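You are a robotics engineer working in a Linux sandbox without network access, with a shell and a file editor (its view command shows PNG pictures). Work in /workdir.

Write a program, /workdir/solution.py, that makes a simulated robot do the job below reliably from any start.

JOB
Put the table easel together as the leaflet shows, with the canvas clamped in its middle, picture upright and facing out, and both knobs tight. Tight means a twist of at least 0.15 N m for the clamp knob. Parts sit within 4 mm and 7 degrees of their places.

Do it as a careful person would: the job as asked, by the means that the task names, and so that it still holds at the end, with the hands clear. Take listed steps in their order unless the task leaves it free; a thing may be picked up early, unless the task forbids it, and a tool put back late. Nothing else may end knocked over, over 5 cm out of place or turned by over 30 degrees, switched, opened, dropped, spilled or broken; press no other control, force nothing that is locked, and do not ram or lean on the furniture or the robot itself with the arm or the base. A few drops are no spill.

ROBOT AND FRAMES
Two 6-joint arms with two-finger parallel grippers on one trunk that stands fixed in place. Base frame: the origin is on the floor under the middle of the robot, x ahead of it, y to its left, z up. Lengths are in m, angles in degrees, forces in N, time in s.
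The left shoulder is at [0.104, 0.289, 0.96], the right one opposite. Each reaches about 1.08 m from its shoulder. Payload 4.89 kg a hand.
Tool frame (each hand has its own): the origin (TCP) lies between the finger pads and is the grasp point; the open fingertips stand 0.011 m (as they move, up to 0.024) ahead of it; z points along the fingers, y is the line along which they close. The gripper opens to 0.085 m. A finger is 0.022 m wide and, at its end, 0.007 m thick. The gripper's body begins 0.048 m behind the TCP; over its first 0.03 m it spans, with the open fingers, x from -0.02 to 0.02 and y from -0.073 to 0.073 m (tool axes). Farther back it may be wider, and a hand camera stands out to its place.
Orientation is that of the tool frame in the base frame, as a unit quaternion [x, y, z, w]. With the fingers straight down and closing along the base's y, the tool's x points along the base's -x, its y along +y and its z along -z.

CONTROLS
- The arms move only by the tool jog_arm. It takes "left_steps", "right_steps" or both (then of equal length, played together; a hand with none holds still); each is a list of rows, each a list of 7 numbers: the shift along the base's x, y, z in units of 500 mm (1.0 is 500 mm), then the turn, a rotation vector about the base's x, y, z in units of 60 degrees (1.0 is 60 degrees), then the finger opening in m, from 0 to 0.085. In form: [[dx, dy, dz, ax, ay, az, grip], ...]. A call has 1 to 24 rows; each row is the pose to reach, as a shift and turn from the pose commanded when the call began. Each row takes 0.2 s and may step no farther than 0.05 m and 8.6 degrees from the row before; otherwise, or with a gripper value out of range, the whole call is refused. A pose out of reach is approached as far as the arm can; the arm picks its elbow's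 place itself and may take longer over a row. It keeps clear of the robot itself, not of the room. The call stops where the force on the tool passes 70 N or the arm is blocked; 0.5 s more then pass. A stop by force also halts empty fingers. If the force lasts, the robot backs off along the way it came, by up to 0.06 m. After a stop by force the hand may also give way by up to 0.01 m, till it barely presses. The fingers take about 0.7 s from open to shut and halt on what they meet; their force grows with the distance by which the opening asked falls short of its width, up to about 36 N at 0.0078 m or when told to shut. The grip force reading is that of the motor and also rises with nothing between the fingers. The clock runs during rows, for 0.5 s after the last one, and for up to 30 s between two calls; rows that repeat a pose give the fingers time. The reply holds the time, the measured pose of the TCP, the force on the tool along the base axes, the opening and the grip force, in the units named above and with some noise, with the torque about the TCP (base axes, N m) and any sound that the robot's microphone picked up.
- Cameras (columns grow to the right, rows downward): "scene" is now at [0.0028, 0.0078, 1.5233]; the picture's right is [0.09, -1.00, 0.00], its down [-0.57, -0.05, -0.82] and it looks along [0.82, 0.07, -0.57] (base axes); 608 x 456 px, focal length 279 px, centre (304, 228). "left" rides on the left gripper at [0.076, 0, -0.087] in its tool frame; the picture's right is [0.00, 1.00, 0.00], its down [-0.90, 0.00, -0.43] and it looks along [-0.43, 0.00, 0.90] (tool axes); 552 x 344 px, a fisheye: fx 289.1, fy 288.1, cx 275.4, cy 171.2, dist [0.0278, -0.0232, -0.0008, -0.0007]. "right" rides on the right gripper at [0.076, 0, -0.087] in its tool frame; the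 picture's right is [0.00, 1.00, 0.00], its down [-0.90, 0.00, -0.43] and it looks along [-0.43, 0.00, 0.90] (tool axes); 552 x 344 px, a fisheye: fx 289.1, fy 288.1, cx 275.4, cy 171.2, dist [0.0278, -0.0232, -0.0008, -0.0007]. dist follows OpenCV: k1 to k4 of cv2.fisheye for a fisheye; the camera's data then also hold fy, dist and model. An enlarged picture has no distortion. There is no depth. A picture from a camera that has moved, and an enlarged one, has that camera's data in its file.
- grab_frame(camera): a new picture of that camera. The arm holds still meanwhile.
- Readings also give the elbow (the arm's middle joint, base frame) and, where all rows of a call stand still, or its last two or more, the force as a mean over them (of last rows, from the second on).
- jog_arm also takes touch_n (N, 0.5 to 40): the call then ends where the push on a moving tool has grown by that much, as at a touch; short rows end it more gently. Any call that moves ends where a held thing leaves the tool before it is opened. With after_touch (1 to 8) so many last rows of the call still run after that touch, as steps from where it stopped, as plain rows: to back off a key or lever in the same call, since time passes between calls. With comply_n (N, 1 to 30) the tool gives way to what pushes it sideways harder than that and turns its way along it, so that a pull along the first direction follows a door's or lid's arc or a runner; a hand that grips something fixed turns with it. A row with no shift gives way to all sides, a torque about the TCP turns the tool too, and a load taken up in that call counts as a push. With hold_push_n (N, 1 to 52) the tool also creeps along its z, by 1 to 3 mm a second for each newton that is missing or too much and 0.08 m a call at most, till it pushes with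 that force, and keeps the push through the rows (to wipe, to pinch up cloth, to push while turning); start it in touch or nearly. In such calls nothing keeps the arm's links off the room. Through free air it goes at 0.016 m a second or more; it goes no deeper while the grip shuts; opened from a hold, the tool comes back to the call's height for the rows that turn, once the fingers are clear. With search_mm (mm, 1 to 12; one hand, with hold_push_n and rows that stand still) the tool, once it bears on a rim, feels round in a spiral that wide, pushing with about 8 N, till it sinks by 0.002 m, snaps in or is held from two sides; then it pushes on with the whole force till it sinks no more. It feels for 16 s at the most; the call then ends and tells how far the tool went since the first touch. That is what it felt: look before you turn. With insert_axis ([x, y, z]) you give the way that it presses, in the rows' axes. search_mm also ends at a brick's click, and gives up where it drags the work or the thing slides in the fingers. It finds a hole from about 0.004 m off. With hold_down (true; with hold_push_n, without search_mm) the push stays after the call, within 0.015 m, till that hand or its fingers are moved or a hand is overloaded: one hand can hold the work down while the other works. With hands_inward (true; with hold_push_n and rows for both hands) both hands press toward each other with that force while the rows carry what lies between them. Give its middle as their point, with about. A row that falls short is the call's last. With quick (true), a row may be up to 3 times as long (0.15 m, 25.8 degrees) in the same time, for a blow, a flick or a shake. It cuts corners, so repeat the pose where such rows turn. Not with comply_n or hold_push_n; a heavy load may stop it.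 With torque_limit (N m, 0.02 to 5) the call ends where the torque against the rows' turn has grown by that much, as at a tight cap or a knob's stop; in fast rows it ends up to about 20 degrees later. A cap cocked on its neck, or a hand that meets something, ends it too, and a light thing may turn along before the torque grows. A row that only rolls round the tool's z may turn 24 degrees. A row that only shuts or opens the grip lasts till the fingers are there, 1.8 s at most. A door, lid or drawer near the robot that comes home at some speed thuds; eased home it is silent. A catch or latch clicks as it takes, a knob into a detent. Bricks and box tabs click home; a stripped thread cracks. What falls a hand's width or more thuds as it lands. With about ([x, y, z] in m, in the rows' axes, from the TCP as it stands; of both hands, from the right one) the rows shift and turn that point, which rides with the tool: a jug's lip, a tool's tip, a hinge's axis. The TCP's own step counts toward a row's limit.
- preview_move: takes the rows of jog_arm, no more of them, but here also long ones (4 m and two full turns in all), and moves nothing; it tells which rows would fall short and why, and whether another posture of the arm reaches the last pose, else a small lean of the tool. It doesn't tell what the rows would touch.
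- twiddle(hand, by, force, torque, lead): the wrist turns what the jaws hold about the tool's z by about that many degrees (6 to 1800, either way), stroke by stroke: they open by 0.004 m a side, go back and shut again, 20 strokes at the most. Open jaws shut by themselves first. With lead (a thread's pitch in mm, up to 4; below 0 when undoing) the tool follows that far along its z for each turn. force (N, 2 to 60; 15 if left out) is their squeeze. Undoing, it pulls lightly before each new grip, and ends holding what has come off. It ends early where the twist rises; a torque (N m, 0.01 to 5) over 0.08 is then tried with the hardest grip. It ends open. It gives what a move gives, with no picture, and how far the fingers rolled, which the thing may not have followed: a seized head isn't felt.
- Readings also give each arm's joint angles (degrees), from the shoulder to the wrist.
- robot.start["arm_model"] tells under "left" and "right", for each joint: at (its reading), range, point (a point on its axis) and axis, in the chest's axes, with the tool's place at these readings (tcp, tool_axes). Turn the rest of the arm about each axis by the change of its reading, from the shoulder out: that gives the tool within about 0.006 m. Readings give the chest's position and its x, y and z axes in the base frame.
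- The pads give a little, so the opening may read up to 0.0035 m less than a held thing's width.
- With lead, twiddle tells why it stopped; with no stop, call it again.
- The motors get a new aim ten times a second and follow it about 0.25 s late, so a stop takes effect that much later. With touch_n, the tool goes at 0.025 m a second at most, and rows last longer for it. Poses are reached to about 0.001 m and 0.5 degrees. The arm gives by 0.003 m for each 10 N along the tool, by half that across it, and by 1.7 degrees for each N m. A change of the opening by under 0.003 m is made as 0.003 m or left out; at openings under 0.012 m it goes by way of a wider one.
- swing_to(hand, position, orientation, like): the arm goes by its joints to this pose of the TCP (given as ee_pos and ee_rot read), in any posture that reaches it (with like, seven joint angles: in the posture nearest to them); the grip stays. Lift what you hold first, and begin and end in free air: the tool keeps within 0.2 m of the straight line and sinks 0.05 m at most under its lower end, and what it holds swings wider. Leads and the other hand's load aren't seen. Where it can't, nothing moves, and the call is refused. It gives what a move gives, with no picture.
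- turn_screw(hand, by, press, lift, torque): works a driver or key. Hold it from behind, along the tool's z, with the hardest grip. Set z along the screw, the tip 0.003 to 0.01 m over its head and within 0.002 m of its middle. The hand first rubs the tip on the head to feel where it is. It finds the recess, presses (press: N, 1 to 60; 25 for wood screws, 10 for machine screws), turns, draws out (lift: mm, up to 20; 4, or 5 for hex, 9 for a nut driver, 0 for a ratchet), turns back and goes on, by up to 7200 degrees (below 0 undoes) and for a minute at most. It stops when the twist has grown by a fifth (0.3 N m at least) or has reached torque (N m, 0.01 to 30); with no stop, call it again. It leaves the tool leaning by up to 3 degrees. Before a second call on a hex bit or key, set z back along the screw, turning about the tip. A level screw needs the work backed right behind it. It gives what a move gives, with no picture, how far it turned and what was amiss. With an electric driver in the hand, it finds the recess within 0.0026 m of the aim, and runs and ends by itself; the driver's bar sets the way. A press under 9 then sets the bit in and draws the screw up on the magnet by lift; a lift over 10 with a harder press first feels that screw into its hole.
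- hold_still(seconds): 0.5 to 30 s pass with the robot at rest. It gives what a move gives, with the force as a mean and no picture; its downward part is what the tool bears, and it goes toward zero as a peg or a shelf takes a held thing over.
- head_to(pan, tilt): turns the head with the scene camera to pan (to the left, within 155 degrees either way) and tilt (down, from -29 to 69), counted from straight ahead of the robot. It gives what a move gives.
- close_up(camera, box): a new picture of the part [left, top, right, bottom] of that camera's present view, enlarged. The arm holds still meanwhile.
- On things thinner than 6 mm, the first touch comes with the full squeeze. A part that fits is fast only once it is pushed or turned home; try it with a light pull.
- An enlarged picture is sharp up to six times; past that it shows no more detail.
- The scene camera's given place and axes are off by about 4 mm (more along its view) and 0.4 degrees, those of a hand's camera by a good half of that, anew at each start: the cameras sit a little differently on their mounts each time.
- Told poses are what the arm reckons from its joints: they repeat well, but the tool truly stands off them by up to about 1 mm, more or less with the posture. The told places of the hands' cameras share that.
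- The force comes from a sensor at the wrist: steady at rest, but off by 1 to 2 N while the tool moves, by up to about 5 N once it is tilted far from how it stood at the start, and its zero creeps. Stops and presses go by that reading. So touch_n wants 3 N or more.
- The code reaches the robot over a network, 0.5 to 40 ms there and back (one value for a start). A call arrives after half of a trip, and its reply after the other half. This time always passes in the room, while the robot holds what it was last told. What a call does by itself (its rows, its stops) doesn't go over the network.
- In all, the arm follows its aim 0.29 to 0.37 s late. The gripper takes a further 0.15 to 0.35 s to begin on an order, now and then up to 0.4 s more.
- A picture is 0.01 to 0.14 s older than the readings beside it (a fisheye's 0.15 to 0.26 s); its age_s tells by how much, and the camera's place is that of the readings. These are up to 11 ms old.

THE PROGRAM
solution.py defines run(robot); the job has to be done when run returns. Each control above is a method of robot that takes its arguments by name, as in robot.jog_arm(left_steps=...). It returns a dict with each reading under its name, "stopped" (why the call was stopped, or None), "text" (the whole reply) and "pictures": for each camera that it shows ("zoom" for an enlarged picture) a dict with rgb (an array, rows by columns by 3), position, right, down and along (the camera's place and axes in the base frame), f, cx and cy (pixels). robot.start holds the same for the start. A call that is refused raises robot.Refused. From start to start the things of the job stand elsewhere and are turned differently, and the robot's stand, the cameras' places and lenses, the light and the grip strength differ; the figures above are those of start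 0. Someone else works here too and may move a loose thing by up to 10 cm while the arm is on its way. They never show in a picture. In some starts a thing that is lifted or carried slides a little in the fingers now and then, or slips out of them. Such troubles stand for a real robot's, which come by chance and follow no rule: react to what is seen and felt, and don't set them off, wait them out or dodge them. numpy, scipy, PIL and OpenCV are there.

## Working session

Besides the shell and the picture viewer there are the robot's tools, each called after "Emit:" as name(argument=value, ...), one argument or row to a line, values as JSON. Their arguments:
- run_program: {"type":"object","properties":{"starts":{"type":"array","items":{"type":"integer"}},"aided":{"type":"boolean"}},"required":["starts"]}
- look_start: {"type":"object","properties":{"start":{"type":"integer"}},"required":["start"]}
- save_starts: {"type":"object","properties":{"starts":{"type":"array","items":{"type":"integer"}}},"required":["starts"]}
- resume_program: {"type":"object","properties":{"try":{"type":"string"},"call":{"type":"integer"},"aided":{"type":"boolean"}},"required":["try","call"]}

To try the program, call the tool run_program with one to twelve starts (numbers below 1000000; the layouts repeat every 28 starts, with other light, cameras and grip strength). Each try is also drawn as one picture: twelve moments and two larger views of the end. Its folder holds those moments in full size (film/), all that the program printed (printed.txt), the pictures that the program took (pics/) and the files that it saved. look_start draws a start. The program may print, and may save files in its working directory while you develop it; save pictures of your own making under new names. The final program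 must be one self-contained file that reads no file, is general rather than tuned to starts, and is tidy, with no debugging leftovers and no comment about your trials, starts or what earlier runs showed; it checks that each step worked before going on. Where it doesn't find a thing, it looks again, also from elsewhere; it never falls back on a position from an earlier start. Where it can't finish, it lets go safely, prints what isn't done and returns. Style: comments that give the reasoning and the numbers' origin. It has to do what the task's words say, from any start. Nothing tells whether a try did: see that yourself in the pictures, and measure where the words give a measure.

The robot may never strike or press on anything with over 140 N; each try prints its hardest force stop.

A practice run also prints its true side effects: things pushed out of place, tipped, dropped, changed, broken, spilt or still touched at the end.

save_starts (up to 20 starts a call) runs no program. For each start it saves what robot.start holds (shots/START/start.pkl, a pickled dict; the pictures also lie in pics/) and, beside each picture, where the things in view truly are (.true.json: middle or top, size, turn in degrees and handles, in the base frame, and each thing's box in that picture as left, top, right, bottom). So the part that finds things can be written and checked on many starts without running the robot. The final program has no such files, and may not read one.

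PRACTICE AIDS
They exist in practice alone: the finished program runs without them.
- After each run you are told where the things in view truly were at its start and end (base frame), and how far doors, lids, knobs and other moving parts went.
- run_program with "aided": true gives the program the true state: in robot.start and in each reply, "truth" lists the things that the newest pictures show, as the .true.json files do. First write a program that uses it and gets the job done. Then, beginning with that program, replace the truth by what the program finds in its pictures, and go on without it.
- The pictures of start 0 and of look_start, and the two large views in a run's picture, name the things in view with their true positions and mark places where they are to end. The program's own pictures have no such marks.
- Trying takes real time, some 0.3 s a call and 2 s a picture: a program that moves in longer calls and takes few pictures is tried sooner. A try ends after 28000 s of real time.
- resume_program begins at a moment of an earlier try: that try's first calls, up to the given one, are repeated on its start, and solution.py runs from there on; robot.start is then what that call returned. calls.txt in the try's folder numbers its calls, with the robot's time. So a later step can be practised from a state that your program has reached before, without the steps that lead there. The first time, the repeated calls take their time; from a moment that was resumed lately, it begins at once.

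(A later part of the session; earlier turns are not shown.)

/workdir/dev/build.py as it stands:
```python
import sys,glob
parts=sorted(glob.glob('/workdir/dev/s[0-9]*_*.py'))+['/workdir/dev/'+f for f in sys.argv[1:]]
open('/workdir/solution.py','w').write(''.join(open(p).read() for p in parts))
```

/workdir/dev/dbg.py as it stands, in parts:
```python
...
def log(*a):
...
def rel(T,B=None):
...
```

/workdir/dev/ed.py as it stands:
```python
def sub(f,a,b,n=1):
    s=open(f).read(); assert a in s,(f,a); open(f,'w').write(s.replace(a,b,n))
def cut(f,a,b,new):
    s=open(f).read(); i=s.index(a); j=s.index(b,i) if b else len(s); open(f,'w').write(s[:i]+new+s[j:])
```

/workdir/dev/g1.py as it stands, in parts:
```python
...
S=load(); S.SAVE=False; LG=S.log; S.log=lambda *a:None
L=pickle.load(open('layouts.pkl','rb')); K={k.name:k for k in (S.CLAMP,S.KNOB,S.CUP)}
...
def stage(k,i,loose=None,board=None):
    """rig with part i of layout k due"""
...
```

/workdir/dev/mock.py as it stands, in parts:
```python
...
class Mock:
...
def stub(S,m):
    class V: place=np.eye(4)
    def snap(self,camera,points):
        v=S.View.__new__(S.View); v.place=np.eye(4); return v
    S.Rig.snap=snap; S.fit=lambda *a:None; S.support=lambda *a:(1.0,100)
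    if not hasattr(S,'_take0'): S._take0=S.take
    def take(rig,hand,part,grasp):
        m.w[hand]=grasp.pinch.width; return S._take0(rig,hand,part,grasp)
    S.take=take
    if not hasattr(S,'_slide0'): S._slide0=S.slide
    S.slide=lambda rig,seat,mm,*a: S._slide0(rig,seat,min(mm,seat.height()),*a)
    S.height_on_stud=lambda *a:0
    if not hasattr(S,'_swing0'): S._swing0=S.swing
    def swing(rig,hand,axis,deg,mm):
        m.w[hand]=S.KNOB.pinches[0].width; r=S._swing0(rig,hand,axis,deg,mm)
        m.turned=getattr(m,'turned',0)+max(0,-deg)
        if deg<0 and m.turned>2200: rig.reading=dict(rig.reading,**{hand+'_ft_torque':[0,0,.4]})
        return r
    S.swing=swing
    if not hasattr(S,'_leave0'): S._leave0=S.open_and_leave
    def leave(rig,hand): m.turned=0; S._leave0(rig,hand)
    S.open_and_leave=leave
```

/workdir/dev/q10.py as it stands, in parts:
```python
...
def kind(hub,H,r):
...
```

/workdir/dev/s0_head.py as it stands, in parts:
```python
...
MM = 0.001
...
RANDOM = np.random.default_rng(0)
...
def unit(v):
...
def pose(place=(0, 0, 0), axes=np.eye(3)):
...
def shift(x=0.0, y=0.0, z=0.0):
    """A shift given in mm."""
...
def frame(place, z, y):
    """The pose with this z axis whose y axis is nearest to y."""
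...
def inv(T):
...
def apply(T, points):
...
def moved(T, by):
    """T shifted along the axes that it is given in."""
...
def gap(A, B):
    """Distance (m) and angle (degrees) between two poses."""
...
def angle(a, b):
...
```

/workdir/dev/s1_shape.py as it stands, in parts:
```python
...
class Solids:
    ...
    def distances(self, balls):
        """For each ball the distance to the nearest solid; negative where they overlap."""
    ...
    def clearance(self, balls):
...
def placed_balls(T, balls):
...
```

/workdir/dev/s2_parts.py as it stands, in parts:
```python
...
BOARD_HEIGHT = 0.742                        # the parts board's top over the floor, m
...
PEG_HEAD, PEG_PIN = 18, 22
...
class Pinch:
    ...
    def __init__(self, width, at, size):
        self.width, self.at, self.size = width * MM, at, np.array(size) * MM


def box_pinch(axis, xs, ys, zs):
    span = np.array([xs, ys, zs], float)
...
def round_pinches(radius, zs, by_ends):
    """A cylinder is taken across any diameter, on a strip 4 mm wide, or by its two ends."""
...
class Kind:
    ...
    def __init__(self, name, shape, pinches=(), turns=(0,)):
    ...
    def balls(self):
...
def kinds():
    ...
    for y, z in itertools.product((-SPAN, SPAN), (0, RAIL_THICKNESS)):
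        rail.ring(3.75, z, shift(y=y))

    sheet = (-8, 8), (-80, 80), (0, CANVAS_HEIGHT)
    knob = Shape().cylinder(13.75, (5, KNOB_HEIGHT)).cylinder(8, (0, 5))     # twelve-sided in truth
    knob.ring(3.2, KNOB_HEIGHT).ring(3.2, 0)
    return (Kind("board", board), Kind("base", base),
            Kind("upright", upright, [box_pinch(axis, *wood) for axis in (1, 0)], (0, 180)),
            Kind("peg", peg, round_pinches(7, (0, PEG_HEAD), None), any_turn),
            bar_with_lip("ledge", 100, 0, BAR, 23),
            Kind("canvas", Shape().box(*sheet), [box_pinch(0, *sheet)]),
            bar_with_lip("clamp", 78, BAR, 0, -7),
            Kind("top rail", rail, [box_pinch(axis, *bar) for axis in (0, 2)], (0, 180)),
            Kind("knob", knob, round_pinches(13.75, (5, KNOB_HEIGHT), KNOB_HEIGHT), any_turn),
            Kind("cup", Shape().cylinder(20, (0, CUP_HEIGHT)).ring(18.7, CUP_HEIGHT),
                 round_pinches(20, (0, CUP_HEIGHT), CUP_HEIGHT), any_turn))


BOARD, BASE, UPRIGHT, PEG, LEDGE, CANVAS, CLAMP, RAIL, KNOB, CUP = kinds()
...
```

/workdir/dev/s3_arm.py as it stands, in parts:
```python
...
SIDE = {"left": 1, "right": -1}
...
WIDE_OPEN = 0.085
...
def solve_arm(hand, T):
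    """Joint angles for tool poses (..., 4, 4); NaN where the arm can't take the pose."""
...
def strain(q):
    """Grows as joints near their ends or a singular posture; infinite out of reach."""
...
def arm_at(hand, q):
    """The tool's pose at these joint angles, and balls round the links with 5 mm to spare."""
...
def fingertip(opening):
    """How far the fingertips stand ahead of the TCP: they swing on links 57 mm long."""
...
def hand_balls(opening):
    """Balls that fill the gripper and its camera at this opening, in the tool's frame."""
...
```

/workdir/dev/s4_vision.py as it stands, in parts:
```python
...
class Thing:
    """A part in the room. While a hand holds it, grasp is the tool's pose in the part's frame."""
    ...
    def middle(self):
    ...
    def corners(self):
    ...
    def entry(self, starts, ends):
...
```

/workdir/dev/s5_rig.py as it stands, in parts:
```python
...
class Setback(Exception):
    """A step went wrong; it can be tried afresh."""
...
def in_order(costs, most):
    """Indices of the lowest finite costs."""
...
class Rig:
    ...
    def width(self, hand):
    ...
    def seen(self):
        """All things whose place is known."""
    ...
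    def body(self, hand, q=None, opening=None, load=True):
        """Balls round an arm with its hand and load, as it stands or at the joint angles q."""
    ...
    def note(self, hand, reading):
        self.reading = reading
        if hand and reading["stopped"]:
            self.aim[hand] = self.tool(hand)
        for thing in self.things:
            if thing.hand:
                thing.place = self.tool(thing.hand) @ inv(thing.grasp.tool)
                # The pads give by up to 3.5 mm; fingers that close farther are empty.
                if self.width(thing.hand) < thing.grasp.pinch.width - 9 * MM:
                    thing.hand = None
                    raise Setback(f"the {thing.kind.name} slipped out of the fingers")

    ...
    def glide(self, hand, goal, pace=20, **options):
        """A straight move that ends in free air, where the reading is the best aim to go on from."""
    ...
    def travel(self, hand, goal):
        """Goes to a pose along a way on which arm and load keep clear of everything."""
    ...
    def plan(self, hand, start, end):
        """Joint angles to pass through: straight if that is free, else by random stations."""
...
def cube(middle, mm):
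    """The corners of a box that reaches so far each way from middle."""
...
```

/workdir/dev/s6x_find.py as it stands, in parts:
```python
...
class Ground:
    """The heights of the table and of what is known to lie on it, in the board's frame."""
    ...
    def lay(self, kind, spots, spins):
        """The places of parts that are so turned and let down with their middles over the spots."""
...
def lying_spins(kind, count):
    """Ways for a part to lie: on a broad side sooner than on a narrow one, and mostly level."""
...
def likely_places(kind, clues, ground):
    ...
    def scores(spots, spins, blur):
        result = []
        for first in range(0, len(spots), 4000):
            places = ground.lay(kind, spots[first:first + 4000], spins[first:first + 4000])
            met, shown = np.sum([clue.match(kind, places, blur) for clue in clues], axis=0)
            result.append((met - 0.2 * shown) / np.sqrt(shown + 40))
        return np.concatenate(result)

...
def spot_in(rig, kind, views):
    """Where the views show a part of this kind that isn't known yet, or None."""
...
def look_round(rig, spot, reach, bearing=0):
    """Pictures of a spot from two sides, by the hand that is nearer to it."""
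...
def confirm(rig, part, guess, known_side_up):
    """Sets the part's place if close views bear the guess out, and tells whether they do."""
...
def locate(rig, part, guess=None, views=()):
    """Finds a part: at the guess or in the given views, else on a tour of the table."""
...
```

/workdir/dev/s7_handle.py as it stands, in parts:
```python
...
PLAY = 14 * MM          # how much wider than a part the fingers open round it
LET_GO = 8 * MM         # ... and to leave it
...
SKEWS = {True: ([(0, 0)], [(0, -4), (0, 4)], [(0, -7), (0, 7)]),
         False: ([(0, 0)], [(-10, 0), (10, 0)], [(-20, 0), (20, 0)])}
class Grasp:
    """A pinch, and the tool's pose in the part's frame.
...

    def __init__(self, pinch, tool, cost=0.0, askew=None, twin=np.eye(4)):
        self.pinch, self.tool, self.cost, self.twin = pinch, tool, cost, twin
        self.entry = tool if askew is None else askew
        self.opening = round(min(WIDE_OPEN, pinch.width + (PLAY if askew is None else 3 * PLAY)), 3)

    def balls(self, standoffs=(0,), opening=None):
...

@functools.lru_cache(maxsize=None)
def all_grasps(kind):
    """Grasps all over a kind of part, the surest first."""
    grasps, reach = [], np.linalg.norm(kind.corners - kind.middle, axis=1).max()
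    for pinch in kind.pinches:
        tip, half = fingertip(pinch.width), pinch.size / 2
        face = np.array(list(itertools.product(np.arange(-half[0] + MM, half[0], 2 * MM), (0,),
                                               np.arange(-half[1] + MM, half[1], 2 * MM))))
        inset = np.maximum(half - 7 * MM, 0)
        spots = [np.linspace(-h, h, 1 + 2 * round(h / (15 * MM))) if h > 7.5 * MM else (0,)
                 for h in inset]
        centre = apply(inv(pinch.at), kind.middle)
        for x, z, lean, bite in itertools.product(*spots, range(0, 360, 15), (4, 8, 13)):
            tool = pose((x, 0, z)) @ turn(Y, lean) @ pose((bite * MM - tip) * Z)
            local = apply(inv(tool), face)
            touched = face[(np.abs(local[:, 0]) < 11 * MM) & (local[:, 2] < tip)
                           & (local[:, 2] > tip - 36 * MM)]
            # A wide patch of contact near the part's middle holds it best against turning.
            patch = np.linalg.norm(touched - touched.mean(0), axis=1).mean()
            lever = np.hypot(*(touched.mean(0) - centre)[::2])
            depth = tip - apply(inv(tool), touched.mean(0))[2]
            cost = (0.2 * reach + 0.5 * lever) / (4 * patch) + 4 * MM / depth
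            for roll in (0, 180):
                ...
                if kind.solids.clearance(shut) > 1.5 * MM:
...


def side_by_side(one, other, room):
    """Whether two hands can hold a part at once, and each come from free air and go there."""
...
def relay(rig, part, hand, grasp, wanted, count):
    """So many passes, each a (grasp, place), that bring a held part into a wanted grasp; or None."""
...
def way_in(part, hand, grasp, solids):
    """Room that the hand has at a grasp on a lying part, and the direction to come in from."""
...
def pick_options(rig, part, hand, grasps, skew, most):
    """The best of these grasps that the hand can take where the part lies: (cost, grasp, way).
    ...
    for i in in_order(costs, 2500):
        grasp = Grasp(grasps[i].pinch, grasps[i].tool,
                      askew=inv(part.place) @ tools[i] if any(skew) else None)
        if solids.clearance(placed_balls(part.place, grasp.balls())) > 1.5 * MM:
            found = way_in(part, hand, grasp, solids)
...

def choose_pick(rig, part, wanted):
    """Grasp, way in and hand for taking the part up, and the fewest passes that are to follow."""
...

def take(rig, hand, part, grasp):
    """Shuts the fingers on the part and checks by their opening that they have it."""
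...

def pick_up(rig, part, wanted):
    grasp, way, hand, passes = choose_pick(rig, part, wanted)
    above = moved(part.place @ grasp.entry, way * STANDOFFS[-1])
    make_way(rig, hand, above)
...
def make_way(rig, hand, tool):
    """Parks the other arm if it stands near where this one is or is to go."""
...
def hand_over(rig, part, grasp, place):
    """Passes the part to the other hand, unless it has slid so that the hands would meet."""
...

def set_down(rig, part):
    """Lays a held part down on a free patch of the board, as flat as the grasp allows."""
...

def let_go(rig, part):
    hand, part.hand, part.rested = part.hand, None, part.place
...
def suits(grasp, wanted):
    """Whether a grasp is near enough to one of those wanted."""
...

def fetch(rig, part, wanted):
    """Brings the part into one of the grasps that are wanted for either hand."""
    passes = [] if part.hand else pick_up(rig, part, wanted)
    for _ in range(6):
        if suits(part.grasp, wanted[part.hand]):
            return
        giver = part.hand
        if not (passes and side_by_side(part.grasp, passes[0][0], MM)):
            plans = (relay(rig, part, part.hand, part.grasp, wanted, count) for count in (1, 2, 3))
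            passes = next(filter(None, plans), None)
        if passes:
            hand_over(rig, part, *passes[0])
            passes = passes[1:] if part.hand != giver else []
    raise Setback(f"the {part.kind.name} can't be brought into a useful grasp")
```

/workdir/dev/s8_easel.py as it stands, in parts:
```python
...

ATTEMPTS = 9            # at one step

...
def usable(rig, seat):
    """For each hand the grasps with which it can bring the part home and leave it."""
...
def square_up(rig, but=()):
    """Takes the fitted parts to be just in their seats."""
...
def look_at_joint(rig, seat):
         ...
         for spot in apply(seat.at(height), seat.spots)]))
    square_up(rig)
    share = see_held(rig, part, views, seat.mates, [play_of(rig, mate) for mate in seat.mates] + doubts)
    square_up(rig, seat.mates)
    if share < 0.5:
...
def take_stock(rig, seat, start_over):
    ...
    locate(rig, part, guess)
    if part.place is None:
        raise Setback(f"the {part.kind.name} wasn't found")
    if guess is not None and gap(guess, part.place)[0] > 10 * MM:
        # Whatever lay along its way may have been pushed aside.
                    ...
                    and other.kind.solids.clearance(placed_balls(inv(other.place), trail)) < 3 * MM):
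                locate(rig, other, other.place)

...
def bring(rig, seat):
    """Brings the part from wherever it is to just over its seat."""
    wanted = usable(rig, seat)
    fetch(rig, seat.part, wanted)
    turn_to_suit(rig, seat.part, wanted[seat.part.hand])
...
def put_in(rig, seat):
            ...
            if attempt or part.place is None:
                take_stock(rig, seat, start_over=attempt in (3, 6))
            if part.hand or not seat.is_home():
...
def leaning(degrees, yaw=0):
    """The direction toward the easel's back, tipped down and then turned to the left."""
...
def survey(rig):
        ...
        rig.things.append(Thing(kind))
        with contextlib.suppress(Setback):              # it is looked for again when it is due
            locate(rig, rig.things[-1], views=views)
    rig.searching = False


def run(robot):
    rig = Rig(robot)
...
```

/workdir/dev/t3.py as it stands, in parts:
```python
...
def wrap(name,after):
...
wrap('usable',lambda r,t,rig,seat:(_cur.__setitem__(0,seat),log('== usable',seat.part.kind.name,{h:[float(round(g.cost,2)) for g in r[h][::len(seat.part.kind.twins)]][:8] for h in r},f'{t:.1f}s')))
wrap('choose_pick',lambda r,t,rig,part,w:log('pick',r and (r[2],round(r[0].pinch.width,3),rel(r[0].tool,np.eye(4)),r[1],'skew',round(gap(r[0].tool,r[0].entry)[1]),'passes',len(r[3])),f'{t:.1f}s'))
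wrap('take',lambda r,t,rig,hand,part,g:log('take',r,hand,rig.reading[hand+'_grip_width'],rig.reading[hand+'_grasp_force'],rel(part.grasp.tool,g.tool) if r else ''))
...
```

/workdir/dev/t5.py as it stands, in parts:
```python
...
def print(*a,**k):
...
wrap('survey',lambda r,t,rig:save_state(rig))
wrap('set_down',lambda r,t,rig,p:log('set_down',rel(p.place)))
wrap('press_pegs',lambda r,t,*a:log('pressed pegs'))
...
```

```bash
cd /workdir/dev; cp s7_handle.py /tmp/s7_old.py; cat > /tmp/e.py <<'E'
from ed import *
f='s7_handle.py'
sub(f,'''    def __init__(self, pinch, tool, cost=0.0, askew=None, twin=np.eye(4)):
        self.pinch, self.tool, self.cost, self.twin = pinch, tool, cost, twin
        self.entry = tool if askew is None else askew
        self.opening = round(min(WIDE_OPEN, pinch.width + (PLAY if askew is None else 3 * PLAY)), 3)
''','''    def __init__(self, pinch, tool, cost=0.0, askew=None, play=PLAY, twin=np.eye(4)):
        self.pinch, self.tool, self.cost, self.twin = pinch, tool, cost, twin
        self.entry = tool if askew is None else askew
        self.opening = round(min(WIDE_OPEN, pinch.width + play), 3)
''')
sub(f,'''        grasp = Grasp(grasps[i].pinch, grasps[i].tool,
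                      askew=inv(part.place) @ tools[i] if any(skew) else None)
''','''        grasp = Grasp(grasps[i].pinch, grasps[i].tool, 0, inv(part.place) @ tools[i],
                      3 * PLAY if any(skew) else PLAY)
''')
sub(f,'''        face = np.array(list(itertools.product(np.arange(-half[0] + MM, half[0], 2 * MM), (0,),
                                               np.arange(-half[1] + MM, half[1], 2 * MM))))
''','')
sub(f,'''            local = apply(inv(tool), face)
            touched = face[(np.abs(local[:, 0]) < 11 * MM) & (local[:, 2] < tip)
                           & (local[:, 2] > tip - 36 * MM)]
''','''            touched = pinch.face[between_pads(apply(inv(tool), pinch.face), tip)]
''')
sub(f,'''@functools.lru_cache(maxsize=None)
def all_grasps''','''def between_pads(points, tip):
    """Which points (in the tool's frame) the pads, 22 by 36 mm, would meet as they shut."""
    return (np.abs(points[:, 0]) < 11 * MM) & (points[:, 2] < tip) & (points[:, 2] > tip - 36 * MM)


@functools.lru_cache(maxsize=None)
def all_grasps''')
cut(f,'def choose_pick','def take(','''def choose_pick(rig, part, wanted, most_passes):
    """Grasp, way in and hand for taking the part up, and the fewest passes to follow; or None."""
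    standing = np.ptp(part.corners()[:, 2]) > 0.1
    for skews in SKEWS[standing]:
        direct = [(*option, hand) for hand in SIDE for skew in skews
                  for option in pick_options(rig, part, hand, wanted[hand], skew, 5)]
        if direct:
            return *min(direct, key=lambda option: option[0])[1:], []
        if not most_passes:
            break
        options = {hand: sorted((option for skew in skews for option in
                                 pick_options(rig, part, hand, all_grasps(part.kind), skew, 40)),
                                key=lambda option: option[0]) for hand in SIDE}
        for count, hand in itertools.product(range(1, most_passes + 1), SIDE):
            for _, grasp, way in options[hand][:40 if count == 1 else 4]:
                passes = relay(rig, part, hand, Grasp(grasp.pinch, grasp.tool), wanted, count)
                if passes:
                    return grasp, way, hand, passes
    return None


def random_holds(part, pinch, count):
    """Tool poses drawn at random: square to a pinch, and askew by the angles that are returned."""
    at, tip = part.place @ pinch.at, fingertip(pinch.width)
    spots = apply(at, pinch.face[RANDOM.choice(len(pinch.face), count)])
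    on_pad = RANDOM.uniform((-10 * MM, 0, tip - 14 * MM), (10 * MM, 0, tip), (count, 3))
    angles = np.column_stack([RANDOM.uniform(0, 360, count), RANDOM.choice((0, 180), count)])
    square = Rotation.from_matrix(at[:3, :3]) * Rotation.from_euler("YZ", angles, degrees=True)
    skews = RANDOM.uniform(-1, 1, (count, 2)) * (42, 30) * RANDOM.choice((0, 0.5, 1), (count, 1))
    tipped = Rotation.from_rotvec(skews[:, 1:] * unit(np.cross(Z, at[:3, 1])), degrees=True)
    askew = Rotation.from_rotvec(skews[:, :1] * Z, degrees=True) * tipped * square
    tools = np.tile(np.eye(4), (2, count, 1, 1))
    for tool, spin in zip(tools, (square, askew)):
        tool[:, :3, :3], tool[:, :3, 3] = spin.as_matrix(), spots - spin.apply(on_pad)
    return *tools, np.linalg.norm(skews, axis=1)


def any_hold(rig, part):
    """Grasp, way in and hand for a part that lies so awkwardly that it can only be moved."""
    pinches = [pinch for pinch in part.kind.pinches if abs((part.place @ pinch.at)[2, 1]) < 0.7]
    solids, back, options = rig.solids(but=[part]), inv(part.place), []
    for hand, pinch in itertools.product(SIDE, pinches):
        square, tools, skews = random_holds(part, pinch, 60000 // len(pinches))
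        costs = strain(solve_arm(hand, tools)) + skews / 20 + rig.whim * RANDOM.random(len(skews))
        costs[(np.abs(tools[:, 2, 1]) > 0.4) | (tools[:, 2, 2] > -0.2)] = np.inf
        faces = [apply(pinch.at, pinch.face + side * pinch.width / 2 * Y) for side in (-1, 1)]
        for i in np.flatnonzero(np.isfinite(costs)):
            into = inv(back @ tools[i])
            tip = fingertip(pinch.width)
            met = [points[between_pads(points, tip)] for points in (apply(into, face) for face in faces)]
            bite = min(tip - points[:, 2].min() if len(points) else 0 for points in met)
            if bite < 3.5 * MM:
                continue
            play = 2 * np.abs(np.vstack(met)[:, 1]).max() - pinch.width + PLAY
            grasp = Grasp(pinch, back @ square[i], 0, inv(into), play)
            if solids.clearance(placed_balls(part.place, grasp.balls())) > 1.5 * MM:
                found = way_in(part, hand, grasp, solids)
                if found:
                    cost = costs[i] + 10 * MM / bite + 4 * MM / min(found[0], 4 * MM)
                    options.append((cost, grasp, found[1], hand))
    if not options:
        raise Setback(f"no grasp for the {part.kind.name}")
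    return min(options, key=lambda option: option[0])[1:]


''')
sub('s2_parts.py','''        self.width, self.at, self.size = width * MM, at, np.array(size) * MM
''','''        self.width, self.at, self.size = width * MM, at, np.array(size) * MM
        xs, zs = (np.arange(1 - extent / 2, extent / 2, 2) for extent in size)
        self.face = np.array(list(itertools.product(xs, (0,), zs))) * MM    # points midway between them
''')
E
PYTHONPATH=. python3 /tmp/e.py; python3 build.py dbg.py t3.py t5.py
cat > g2.py <<'E'
from g1 import *
HARD=[(0,3),(3,3),(15,3),(13,3),(19,3),(17,3),(21,3),(6,0),(26,0),(7,0),(5,3),(11,3),(27,3)]
if __name__=='__main__':
  for k,i in HARD:
    if sys.argv[1:] and str(k) not in sys.argv: continue
    m,rig,seat=stage(k,i); part=seat.part; D=S.inv(rig.board.place)@part.place; t=time.process_time()
    print(k,part.kind.name,(S.apply(D,part.kind.middle)*1000).round(),'x',D[:3,0].round(2),'z',D[:3,2].round(2),rig.board.place[:2,3].round(3))
    try:
        g,way,hand=S.any_hold(rig,part); T=part.place@g.entry
        r=f'{hand} w{g.pinch.width*1000:.0f} open {g.opening*1000:.0f} skew {S.gap(g.tool,g.entry)[1]:.0f} lean {S.angle(T[:3,2],-S.Z):.0f} z {T[:3,2].round(2)} y {T[:3,1].round(2)} q {S.solve_arm(hand,T).round()} room {S.way_in(part,hand,g,rig.solids(but=[part]))[0]*1000:.1f} way {way.round(1)}'
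    except S.Setback as e: r='FAIL'
    print('    ',r,f'{time.process_time()-t:.0f}s',flush=True)
E
python3 g2.py
```

```text
0 knob [ 181. -273.   -3.] x [-0.94  0.35  0.  ] z [-0. -0. -1.] [0.79 0.2 ]
     right w28 open 41 skew 0 lean 44 z [ 0.65 -0.25 -0.72] y [ 0.35  0.94 -0.  ] q [ 20.  77.  42. 155. 117.  31.] room 4.7 way [0. 0. 1.] 7s
3 knob [ 171. -267.   -2.] x [ 0.39  0.91 -0.17] z [ 0.41 -0.01  0.91] [0.83 0.15]
     right w28 open 42 skew 0 lean 47 z [ 0.72  0.08 -0.68] y [-0.08  1.    0.04] q [ 11.  76.  47. 170.  93.   6.] room 6.3 way [0. 0. 1.] 3s
15 knob [ 173. -231.    2.] x [-0.23 -0.25  0.94] z [ 0.76 -0.65  0.01] [0.79 0.15]
     right w16 open 34 skew 12 lean 38 z [ 0.24  0.57 -0.79] y [ 0.77 -0.6  -0.2 ] q [  4.  73.  42. 135.  57. 142.] room 3.9 way [0. 0. 1.] 6s
13 knob [ 172. -286.    0.] x [-0.44 -0.89  0.13] z [ 0.9  -0.45 -0.  ] [0.89 0.2 ]
     FAIL 2s
19 knob [ 174. -328.    1.] x [ 0.03  0.27 -0.96] z [ 1.   -0.05  0.02] [0.83 0.1 ]
     right w28 open 42 skew 0 lean 41 z [ 0.65 -0.03 -0.76] y [0.05 1.   0.01] q [  5.  71.  52. 164.  95.   6.] room 4.2 way [0. 0. 1.] 3s
17 knob [ 187. -215.   -3.] x [-0.59  0.81 -0.  ] z [-0.  0.  1.] [0.79 0.1 ]
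     right w28 open 41 skew 0 lean 49 z [ 0.68 -0.3  -0.66] y [-0.4  -0.91  0.  ] q [  18.   77.   45.  162.  120. -149.] room 4.0 way [0. 0. 1.] 6s
21 knob [ 179. -208.   -3.] x [-0.15 -0.99 -0.  ] z [-0.02 -0.    1.  ] [0.79 0.1 ]
     right w28 open 42 skew 0 lean 47 z [ 0.68  0.26 -0.68] y [-0.37  0.93 -0.01] q [  9.  70.  61. 177.  81.  -9.] room 5.0 way [0. 0. 1.] 5s
6 clamp [ 170. -234.    3.] x [ 0.9  -0.05 -0.44] z [ 0.44 -0.02  0.9 ] [0.83 0.1 ]
     right w49 open 85 skew 36 lean 39 z [ 0.18  0.6  -0.78] y [ 0.77 -0.58 -0.27] q [  1.  84.  18. 115.  54. 138.] room 4.8 way [0. 0. 1.] 1s
26 clamp [ 191. -248.    3.] x [ 0.95 -0.13 -0.29] z [ 0.29 -0.04  0.96] [0.83 0.2 ]
     right w49 open 85 skew 36 lean 36 z [ 0.34  0.47 -0.81] y [ 0.75 -0.66 -0.06] q [  5.  83.  21. 129.  64. 144.] room 4.0 way [0. 0. 1.] 1s
7 clamp [  58. -329.    8.] x [ 0.99  0.07 -0.16] z [0.16 0.01 0.99] [0.89 0.15]
     right w49 open 66 skew 11 lean 21 z [ 0.02  0.36 -0.93] y [-1.    0.04 -0.  ] q [ -1.  71.  34. 106.  69. -89.] room 4.0 way [0. 0. 1.] 6s
5 clamp [ 182. -273.    4.] x [-0.98  0.2   0.07] z [0.07 0.   1.  ] [0.79 0.15]
     right w49 open 63 skew 0 lean 48 z [ 0.1   0.73 -0.67] y [ 0.98 -0.2  -0.07] q [ -1.  77.  34. 118.  43. 105.] room 4.3 way [0. 0. 1.] 10s
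11 clamp [ 195. -301.    3.] x [-0.98  0.16  0.09] z [ 0.09 -0.01  1.  ] [0.79 0.1 ]
     right w49 open 63 skew 0 lean 55 z [ 0.07  0.81 -0.58] y [ 0.98 -0.16 -0.09] q [-11.  78.  31. 101.  36.  87.] room 3.7 way [0. 0. 1.] 9s
27 cup [ 215. -330.    8.] x [0.03 1.   0.09] z [-1.    0.03  0.  ] [0.83 0.1 ]
     right w40 open 54 skew 0 lean 31 z [ 0.51  0.06 -0.86] y [0.03 1.   0.09] q [  3.  77.  35. 142.  88.   7.] room 3.9 way [0. 0. 1.] 5s
```

```bash
cd /workdir/dev; cat > /tmp/a.py <<'E'
from g1 import *
import numpy as np
m,rig,seat=stage(13,3); part=seat.part; B=rig.board.place; c=part.middle(); solids=rig.solids(but=[part])
for lean in (40,43,46,50,55,60):
  out=[]
  for b in (-30,-20,-10,0,10,20,30,40,50,60,70):
    z=S.leaning(90-lean,b); T=S.frame(c-0.02*z+0.006*S.Z,z,np.cross(S.Z,z)); q=S.solve_arm('right',T)
    if np.isnan(q).any(): out.append('      -      '); continue
    balls=S.arm_at('right',q)[1]; d=solids.distances(balls); i=d.argmin()
    h=solids.clearance(S.placed_balls(T,S.hand_balls(0.042)))
    out.append(f'{d[i]*1000:4.0f}#{i:2d} h{h*1000:3.0f}')
  print(lean,' '.join(out))
z=S.leaning(90-46,10); T=S.frame(c-0.02*z+0.006*S.Z,z,np.cross(S.Z,z)); q=S.solve_arm('right',T); balls=S.arm_at('right',q)[1]
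print((S.placed_balls(S.inv(B),balls)*1000).round()[12:])
E
PYTHONPATH=.:$PYTHONPATH python3 /tmp/a.py
```

```text
40       -             -             -         36#16 h  2   14#16 h -1   -8#16 h -2  -21#16 h -2  -21#16 h -2       -             -             -      
43       -             -             -         24#16 h  2    7#16 h -1  -18#16 h -2  -34#16 h -2  -34#16 h -2       -             -             -      
46       -             -             -         13#16 h -0    2#16 h -1  -27#16 h -3  -48#16 h -3  -47#16 h -3  -41#16 h -3       -             -      
50       -             -         24#16 h -4   -0#16 h -4  -13#16 h -4  -33#16 h -4  -63#16 h -4  -66#16 h -4  -59#16 h -4       -             -      
55       -             -          9#16 h-16  -12#16 h-16  -29#16 h-16  -36#16 h -9  -69#16 h -9  -90#16 h -9  -84#16 h -9       -             -      
60       -             -        -16#16 h-22  -18#16 h-22  -37#16 h-22  -39#16 h-22  -74#16 h-22 -105#16 h-22 -109#16 h-22       -             -      
[[-174. -488.  166.   52.]
 [-134. -480.  149.   52.]
 [ -95. -472.  133.   52.]
 [ -55. -464.  116.   52.]
 [ -55. -464.  116.   69.]
 [ -51. -484.  116.   47.]
 [ -59. -446.  116.   47.]
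 [ -66. -408.  116.   47.]
 [ -74. -371.  116.   47.]
 [ -82. -333.  116.   47.]
 [ -99. -336.   98.   47.]
 [ -70. -331.  128.   47.]
 [ -42. -325.  158.   47.]
 [ -14. -319.  188.   47.]
 [ -31. -322.  206.   45.]
 [  -7. -318.  181.   45.]
 [  18. -313.  157.   45.]
 [  43. -309.  133.   45.]]
```

```bash
cd /workdir/dev; cat > /tmp/e.py <<'E'
from ed import *
f='s7_handle.py'
cut(f,'def random_holds','def take(','''def judge_hold(part, solids, hand, pinch, roll, numbers):
    """The cost of a hold and its grasp. What isn't feasible costs the more the farther it is from it.

    numbers: where on the pinch the fingertips are (mm, twice); by how many degrees the hand is
    turned about the vertical, leant over, and tipped toward a pad.
    """
    at, tip, back = part.place @ pinch.at, fingertip(pinch.width), inv(part.place)
    spot, normal = apply(at, np.array([numbers[0], 0, numbers[1]]) * MM), roll * at[:3, 1]
    spin = Rotation.from_euler("ZYX", numbers[2:], degrees=True).as_matrix()
    tool = frame(spot, -Z, normal) @ pose(axes=spin) @ pose(-tip * Z)
    q = solve_arm(hand, tool)
    if np.isnan(q).any():
        return np.inf, None
    faces = [apply(inv(tool) @ at, pinch.face + side * pinch.width / 2 * Y) for side in (-1, 1)]
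    met = [face[between_pads(face, tip)] for face in faces]
    if not all(map(len, met)):
        return np.inf, None
    square = frame(spot, tool[:3, 2] - normal * (tool[:3, 2] @ normal), normal) @ pose(-tip * Z)
    play = 2 * np.abs(np.vstack(met)[:, 1]).max() - pinch.width + PLAY
    grasp = Grasp(pinch, back @ square, 0, back @ tool, play)
    bite = min(tip - face[:, 2].min() for face in met)
    shut = placed_balls(tool, hand_balls(pinch.width))
    room = min(solids.clearance(np.vstack([placed_balls(part.place, grasp.balls()), shut])),
               part.kind.solids.clearance(grasp.balls()),
               solids.clearance(arm_at(hand, q)[1]) / 2)
    skew, lever = angle(tool[:3, 1], normal), np.linalg.norm(spot - part.middle())
    return (strain(q) + (skew / 25) ** 2 + 10 * lever + 2 * np.exp(-(bite - 4 * MM) / (3 * MM))
            + 2 * np.exp(min(10, -(room - 2 * MM) / (1.5 * MM)))), grasp


def any_hold(rig, part):
    """Grasp, way in and hand for a part that lies so awkwardly that it is first to be moved.

    Holds are drawn at random, and the best ones are varied by less and less.
    """
    pinches = [pinch for pinch in part.kind.pinches if abs((part.place @ pinch.at)[2, 1]) < 0.7]
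    solids, judged, drawn = rig.solids(but=[part]), [], []
    for k in range(6000):
        pinch = pinches[k % len(pinches)]
        numbers = RANDOM.uniform(-1, 1, 5) * (*(pinch.size / 2 / MM + 10), 45, 70, 15)
        drawn.append((RANDOM.choice(list(SIDE)), pinch, RANDOM.choice((-1, 1)), numbers))
    for spread in np.geomspace(4, 0.5, 8):
        judged += [(*judge_hold(part, solids, *hold), hold) for hold in drawn]
        judged = sorted(judged, key=lambda entry: entry[0])[:20]
        drawn = [(*hold[:3], hold[3] + spread * RANDOM.normal(size=5) * (1, 1, 2, 2, 2))
                 for _, _, hold in judged for _ in range(15)]
    for cost, grasp, (hand, *_) in judged:
        found = cost < 12 and way_in(part, hand, grasp, solids)
        if found:
            return grasp, found[1], hand
    raise Setback(f"no grasp for the {part.kind.name}")


''')
sub('g2.py',"""way {way.round(1)}'""","""way {way.round(1)} cost {CO[id(g)]:.1f}'""")
sub('g2.py',"""if __name__""","""CO={}; _j=S.judge_hold
def j(*a):
    c,g=_j(*a); CO[id(g)]=c; return c,g
S.judge_hold=j
if __name__""")
E
PYTHONPATH=. python3 /tmp/e.py; python3 build.py dbg.py t3.py t5.py; python3 g2.py
```

```text
0 knob [ 181. -273.   -3.] x [-0.94  0.35  0.  ] z [-0. -0. -1.] [0.79 0.2 ]
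     right w28 open 42 skew 0 lean 45 z [ 0.7  -0.07 -0.71] y [ 0.09  1.   -0.  ] q [ 17.  74.  50. 166. 106.  16.] room 5.0 way [0. 0. 1.] cost 0.8 10s
3 knob [ 171. -267.   -2.] x [ 0.39  0.91 -0.17] z [ 0.41 -0.01  0.91] [0.83 0.15]
     right w28 open 43 skew 3 lean 46 z [ 0.71 -0.11 -0.69] y [ 0.13  0.99 -0.02] q [ 14.  78.  40. 162. 106.  15.] room 6.3 way [0. 0. 1.] cost 0.4 11s
15 knob [ 173. -231.    2.] x [-0.23 -0.25  0.94] z [ 0.76 -0.65  0.01] [0.79 0.15]
     right w16 open 35 skew 12 lean 38 z [ 0.36  0.49 -0.79] y [-0.66  0.74  0.15] q [  6.  70.  49. 147.  63. -26.] room 5.7 way [0. 0. 1.] cost 0.9 11s
13 knob [ 172. -286.    0.] x [-0.44 -0.89  0.13] z [ 0.9  -0.45 -0.  ] [0.89 0.2 ]
     right w28 open 53 skew 24 lean 43 z [ 0.68  0.05 -0.73] y [0.04 0.99 0.12] q [ 12.  88.  17. 148.  95.  15.] room 4.2 way [0. 0. 1.] cost 3.3 9s
19 knob [ 174. -328.    1.] x [ 0.03  0.27 -0.96] z [ 1.   -0.05  0.02] [0.83 0.1 ]
     right w28 open 44 skew 4 lean 43 z [ 0.68 -0.08 -0.73] y [ 0.12  0.99 -0.  ] q [  6.  72.  52. 167.  98.   9.] room 6.3 way [0. 0. 1.] cost 0.5 11s
17 knob [ 187. -215.   -3.] x [-0.59  0.81 -0.  ] z [-0.  0.  1.] [0.79 0.1 ]
     right w28 open 42 skew 0 lean 46 z [ 0.67  0.26 -0.7 ] y [-0.36  0.93 -0.  ] q [  8.  70.  58. 173.  81.  -9.] room 6.3 way [0. 0. 1.] cost 0.4 10s
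21 knob [ 179. -208.   -3.] x [-0.15 -0.99 -0.  ] z [-0.02 -0.    1.  ] [0.79 0.1 ]
     right w28 open 42 skew 1 lean 46 z [ 0.71 -0.09 -0.69] y [0.14 0.99 0.01] q [ 15.  72.  54. 170. 106.  17.] room 6.2 way [0. 0. 1.] cost 0.4 12s
6 clamp [ 170. -234.    3.] x [ 0.9  -0.05 -0.44] z [ 0.44 -0.02  0.9 ] [0.83 0.1 ]
     right w49 open 85 skew 29 lean 41 z [ 0.18  0.64 -0.75] y [-0.84  0.49  0.22] q [ -0.  82.  21. 116.  50. -51.] room 5.9 way [0. 0. 1.] cost 2.3 13s
26 clamp [ 191. -248.    3.] x [ 0.95 -0.13 -0.29] z [ 0.29 -0.04  0.96] [0.83 0.2 ]
     right w49 open 85 skew 29 lean 38 z [ 0.27  0.55 -0.79] y [-0.8   0.58  0.13] q [  3.  84.  19. 124.  58. -42.] room 5.0 way [0. 0. 1.] cost 3.0 9s
7 clamp [  58. -329.    8.] x [ 0.99  0.07 -0.16] z [0.16 0.01 0.99] [0.89 0.15]
     right w49 open 66 skew 9 lean 30 z [-0.01  0.5  -0.87] y [ 1.    0.02 -0.  ] q [ -3.  72.  33. 103.  60.  86.] room 5.6 way [0. 0. 1.] cost 0.7 14s
5 clamp [ 182. -273.    4.] x [-0.98  0.2   0.07] z [0.07 0.   1.  ] [0.79 0.15]
     right w49 open 63 skew 2 lean 45 z [ 0.09  0.71 -0.7 ] y [-0.97  0.22  0.09] q [ -1.  77.  33. 116.  45. -74.] room 5.8 way [0. 0. 1.] cost 0.3 13s
11 clamp [ 195. -301.    3.] x [-0.98  0.16  0.09] z [ 0.09 -0.01  1.  ] [0.79 0.1 ]
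     right w49 open 67 skew 7 lean 43 z [ 0.12  0.68 -0.73] y [ 0.96 -0.27 -0.09] q [ -6.  75.  34. 114.  47. 104.] room 7.2 way [0. 0. 1.] cost 0.3 10s
27 cup [ 215. -330.    8.] x [0.03 1.   0.09] z [-1.    0.03  0.  ] [0.83 0.1 ]
     right w40 open 54 skew 1 lean 46 z [ 0.7  -0.13 -0.7 ] y [ 0.03  0.99 -0.16] q [  6.  76.  44. 164. 102.  -1.] room 7.1 way [0. 0. 1.] cost 0.2 8s
```

```bash
cd /workdir/dev; cat > /tmp/e.py <<'E'
from ed import *
f='s7_handle.py'
sub(f,'''    met = [face[between_pads(face, tip)] for face in faces]
    if not all(map(len, met)):
        return np.inf, None
''','''    bite = min(pad_margin(face, tip).max() for face in faces)
    if bite <= 0:
        return np.inf, None
''')
sub(f,'''    play = 2 * np.abs(np.vstack(met)[:, 1]).max() - pinch.width + PLAY
''','''    spanned = 2 * max(np.abs(face[pad_margin(face, tip) > 0, 1]).max() for face in faces)
''')
sub(f,"back @ tool, play)","back @ tool, spanned - pinch.width + PLAY)")
sub(f,'''    bite = min(tip - face[:, 2].min() for face in met)
''','')
sub(f,"2 * np.exp(-(bite - 4 * MM) / (3 * MM))","2 * np.exp(-(bite - 3 * MM) / (2.5 * MM))")
cut(f,'def between_pads','@functools.lru_cache(maxsize=None)\ndef all_grasps','''def pad_margin(points, tip):
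    """How far points (in the tool's frame) lie within the outline of the pads, 22 by 36 mm."""
    depth = tip - points[:, 2]
    return np.min([11 * MM - np.abs(points[:, 0]), depth, 36 * MM - depth], axis=0)


''')
sub(f,"pinch.face[between_pads(apply(inv(tool), pinch.face), tip)]","pinch.face[pad_margin(apply(inv(tool), pinch.face), tip) > 0]")
sub(f,'''def pick_up(rig, part, wanted):
    grasp, way, hand, passes = choose_pick(rig, part, wanted)
''','''def pick_up(rig, part, wanted, most_passes):
    """Takes the part up, and returns the passes that are planned for it."""
    grasp, way, hand, passes = (choose_pick(rig, part, wanted, most_passes)
                                or (*any_hold(rig, part), []))
''')
cut(f,'def set_down','def let_go','''def resting_places(rig, part, most):
    """Free patches of the board on which a held part can be laid, as flat as the grasp allows."""
    hand, kind, count = part.hand, part.kind, 12000
    ground = Ground(rig.board.place, [thing for thing in rig.seen() if thing is not part])
    spots = RANDOM.uniform((-0.13, -0.36), (0.05, 0.3), (count, 2))
    places = ground.lay(kind, spots, lying_spins(kind, count))
    joints = solve_arm(hand, places @ part.grasp.tool)
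    heights = (places[:, :3, :3] @ kind.middle + places[:, :3, 3])[:, 2]
    costs = strain(joints) + strain(solve_arm(hand, shift(z=40) @ places @ part.grasp.tool))
    solids, others = rig.solids(), rig.solids(but=[rig.board, rig.room])
    opening = part.grasp.pinch.width + LET_GO
    free = (places[i] for i in in_order(costs + 200 * heights, count)
            if others.clearance(placed_balls(places[i], kind.balls)) > 30 * MM
            and solids.clearance(rig.body(hand, joints[i], opening, load=False)) > MM)
    return list(itertools.islice(free, most))


def set_down(rig, part, wanted=None):
    """Lays a held part down, if it can be done so that a wanted grasp is within easy reach."""
    hand, places = part.hand, resting_places(rig, part, 15)
    if not places:
        raise Setback(f"no room to lay the {part.kind.name} down")
    handy = (place for passes in (0, 1) for place in places
             if wanted and choose_pick(rig, Thing(part.kind, place), wanted, passes))
    tool = next(handy, places[0]) @ part.grasp.tool
    make_way(rig, hand, shift(z=40) @ tool)
    rig.travel(hand, shift(z=40) @ tool)
    rig.glide(hand, shift(z=12) @ tool, 3, touch_n=6)
    rig.glide(hand, shift(z=-10) @ tool, 1, touch_n=4)
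    let_go(rig, part)


''')
cut(f,'def fetch',None,'''def fetch(rig, part, wanted):
    """Brings the part into one of the grasps that are wanted for either hand.

    Where that would take many passes, the part is first laid down in a better place.
    """
    most, passes = 1 if part.kind.round else 2, []
    for _ in range(9):
        if not part.hand:
            passes = pick_up(rig, part, wanted, most)
        if suits(part.grasp, wanted[part.hand]):
            return
        giver = part.hand
        if not (passes and side_by_side(part.grasp, passes[0][0], MM)):
            plans = (relay(rig, part, giver, part.grasp, wanted, 1 + count) for count in range(most))
            passes = next(filter(None, plans), None)
        if passes:
            hand_over(rig, part, *passes[0])
            passes = passes[1:] if part.hand != giver else []
        elif most < 3 and part.kind is CANVAS:      # laid flat, it couldn't be taken again
            most = 3
        else:
            set_down(rig, part, wanted)
            locate(rig, part, part.place)
            most = 3
    raise Setback(f"the {part.kind.name} can't be brought into a useful grasp")

''')
sub('s6x_find.py','''    rig.searching = False''','''    rig.searching = False
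    if part.place is None:
        raise Setback(f"the {part.kind.name} wasn't found")
''')
sub('s8_easel.py','''    if part.place is None:
        raise Setback(f"the {part.kind.name} wasn't found")
''','')
sub('s8_easel.py','''                locate(rig, other, other.place)''','''                with contextlib.suppress(Setback):      # it is looked for again when it is due
                    locate(rig, other, other.place)''')
sub('s8_easel.py','''    wanted = usable(rig, seat)
    fetch''','''    square_up(rig)
    wanted = usable(rig, seat)
    fetch''')
sub('s2_parts.py',"round_pinches(7, (0, PEG_HEAD), None), any_turn),","round_pinches(7, (0, PEG_HEAD), None)\n                 + round_pinches(3.5, (1 - PEG_PIN, 0), None), any_turn),")
sub('s5_rig.py',"if self.width(thing.hand) < thing.grasp.pinch.width - 9 * MM:","if self.width(thing.hand) < max(2 * MM, thing.grasp.pinch.width - 9 * MM):")
E
PYTHONPATH=. python3 /tmp/e.py; sed -n '/^def locate/,$p' s6x_find.py
```

```text
def locate(rig, part, guess=None, views=()):
    """Finds a part: at the guess or in the given views, else on a tour of the table."""
    part.place, rig.searching = None, True
    found = guess is not None and confirm(rig, part, guess, True)
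    # Without a guess the tour begins on the board's free right half.
    start = apply(rig.board.place, (0.16, -0.26, 0)) if guess is None else apply(guess, part.kind.middle)
    start[2] = rig.board.place[2, 3]
    stops = apply(rig.board.place, list(itertools.product((-0.06, 0.16), (-0.36, -0.12, 0.1, 0.32), (0,))))
    stops = [start, *sorted(stops, key=lambda stop: np.linalg.norm(stop - start))]
    tour = (look_round(rig, stop, 150, bearing) + [rig.snap("scene", cube(stop, (150, 150, 25)))]
            for bearing in (0, 70) for stop in stops)
    for views in () if found else itertools.chain([views] if views else [], tour):
        guess = spot_in(rig, part.kind, views)
        if guess is not None and confirm(rig, part, guess, False):
            break
    rig.searching = False
    if part.place is None:
        raise Setback(f"the {part.kind.name} wasn't found")
```

```bash
cd /workdir/dev; cat > /tmp/e.py <<'E'
from ed import *
f='s7_handle.py'
sub(f,'''    """Takes the part up, and returns the passes that are planned for it."""
    grasp, way, hand, passes = (choose_pick(rig, part, wanted, most_passes)
                                or (*any_hold(rig, part), []))
''','''    """Takes the part up. Returns the passes that are planned for it, or None if there is no plan."""
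    grasp, way, hand, passes = (choose_pick(rig, part, wanted, most_passes)
                                or (*any_hold(rig, part), None))
''')
cut(f,'def fetch',None,'''def fetch(rig, part, wanted):
    """Brings the part into one of the grasps that are wanted for either hand.

    A part that lies awkwardly is first laid down in a better place. For a small round part
    that is also surer than a second pass.
    """
    most, passes = 1 if part.kind.round else 3, []
    for _ in range(9):
        if not part.hand:
            passes = pick_up(rig, part, wanted, most)
        giver = part.hand
        if passes is not None:
            if suits(part.grasp, wanted[giver]):
                return
            if not (passes and side_by_side(part.grasp, passes[0][0], MM)):
                plans = (relay(rig, part, giver, part.grasp, wanted, 1 + more) for more in range(most))
                passes = next(filter(None, plans), None)
        if passes:
            hand_over(rig, part, *passes[0])
            passes = passes[1:] if part.hand != giver else []
        elif part.kind is CANVAS:           # laid flat, it couldn't be taken again
            break
        else:
            set_down(rig, part, wanted)
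            locate(rig, part, part.place)
            most = 3
    raise Setback(f"the {part.kind.name} can't be brought into a useful grasp")

''')
f='s6x_find.py'
sub(f,'''            result.append((met - 0.2 * shown) / np.sqrt(shown + 40))
''','''            # Nothing lies higher than on a holder, whatever the canvas's picture may look like.
            aloft = places[:, 2, :3] @ kind.middle + places[:, 2, 3] - size.max() / 2 > BOARD_HEIGHT + 0.03
            result.append((met - 0.2 * shown) / np.sqrt(shown + 40) - 9 * aloft)
''')
cut(f,'def locate',None,'''def tour(rig, start):
    """Pictures of one patch of the table after another, the nearest to start first."""
    stops = apply(rig.board.place, list(itertools.product((-0.06, 0.16), (-0.36, -0.12, 0.1, 0.32), (0,))))
    start = np.r_[start[:2], stops[0, 2]]
    for bearing in (0, 70):
        for stop in [start, *sorted(stops, key=lambda stop: np.linalg.norm(stop - start))]:
            yield look_round(rig, stop, 150, bearing) + [rig.snap("scene", cube(stop, (150, 150, 25)))]


def locate(rig, part, guess=None, views=()):
    """Finds a part: at the guess or in the given views, else on a tour of the table."""
    part.place, rig.searching = None, True
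    try:
        if guess is not None and confirm(rig, part, guess, True):
            return
        # Without a guess the tour begins behind the canvas, where the least has been seen.
        start = apply(rig.board.place, (0.16, -0.26, 0)) if guess is None else apply(guess, part.kind.middle)
        for views in itertools.chain([views] if views else [], tour(rig, start)):
            guess = spot_in(rig, part.kind, views)
            if guess is not None and confirm(rig, part, guess, False):
                return
        raise Setback(f"the {part.kind.name} wasn't found")
    finally:
        rig.searching = False

''')
f='s8_easel.py'
sub(f,"ATTEMPTS = 9 ","ATTEMPTS = 11")
sub(f,"start_over=attempt in (3, 6)","start_over=attempt in (4, 8)")
sub(f,'''            locate(rig, rig.things[-1], views=views)
    rig.searching = False
''','''            locate(rig, rig.things[-1], views=views)
''')
sub('t3.py',"wrap('choose_pick',lambda r,t,rig,part,w:log(","wrap('any_hold',lambda r,t,rig,part:log('any_hold',r[2],round(r[0].pinch.width,3),r[0].opening,rel(part.place@r[0].entry),r[1],'skew',round(gap(r[0].tool,r[0].entry)[1]),f'{t:.1f}s'))\nwrap('choose_pick',lambda r,t,rig,part,w,n:(r or part in rig.things) and log(")
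sub('t5.py',"lambda r,t,rig,p:log('set_down'","lambda r,t,rig,p,*a:log('set_down'")
sub('mock.py',"    S.height_on_stud=","    S.locate=lambda *a,**k:None\n    S.height_on_stud=")
cut('g1.py',"if __name__",None,'''def trial(rig,seat):
    """fetch in the mock; returns the story"""
    story=[]; S.log=lambda *a:story.append(a); t=time.process_time()
    try: S.square_up(rig); S.fetch(rig,seat.part,S.usable(rig,seat)); r='ok'
    except S.Setback as e: r='FAIL '+str(e)
    S.log=lambda *a:None
    words=[{'take':'T','any_hold':'any','handed to':'pass','set_down':'down'}.get(a[0],'CLASH%s'%a[2] if a[0]=='MOCK clash' else None) for a in story]
    return ' '.join(filter(None,words))+f' {r} {time.process_time()-t:.0f}s'
if __name__=='__main__':
  for k in [int(a) for a in sys.argv[1:]] or range(28):
    for i,(n,T) in enumerate(L[k]['loose']):
        m,rig,seat=stage(k,i); part=seat.part
        print(k,n,(S.apply(S.inv(rig.board.place)@part.place,part.kind.middle)*1000).round(),round(S.angle(part.place[:3,2],S.Z)),end=' ')
        print(trial(rig,seat),flush=True)
''')
E
PYTHONPATH=. python3 /tmp/e.py; python3 build.py dbg.py t3.py t5.py; (python3 g1.py 0 1 2 3 4 5 6 7 8 9 10 11 12 13 > /tmp/ga.txt 2>&1 &) ; python3 g1.py 14 15 16 17 18 19 20 21 22 23 24 25 26 27 > /tmp/gb.txt 2>&1; sleep 30; cat /tmp/ga.txt /tmp/gb.txt | grep -v ' [0-9]* T ok'
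```

```text
Still running in the background as job /tmp/bash_jobs.1000/2781f187a8a1 (pid 7072).
```

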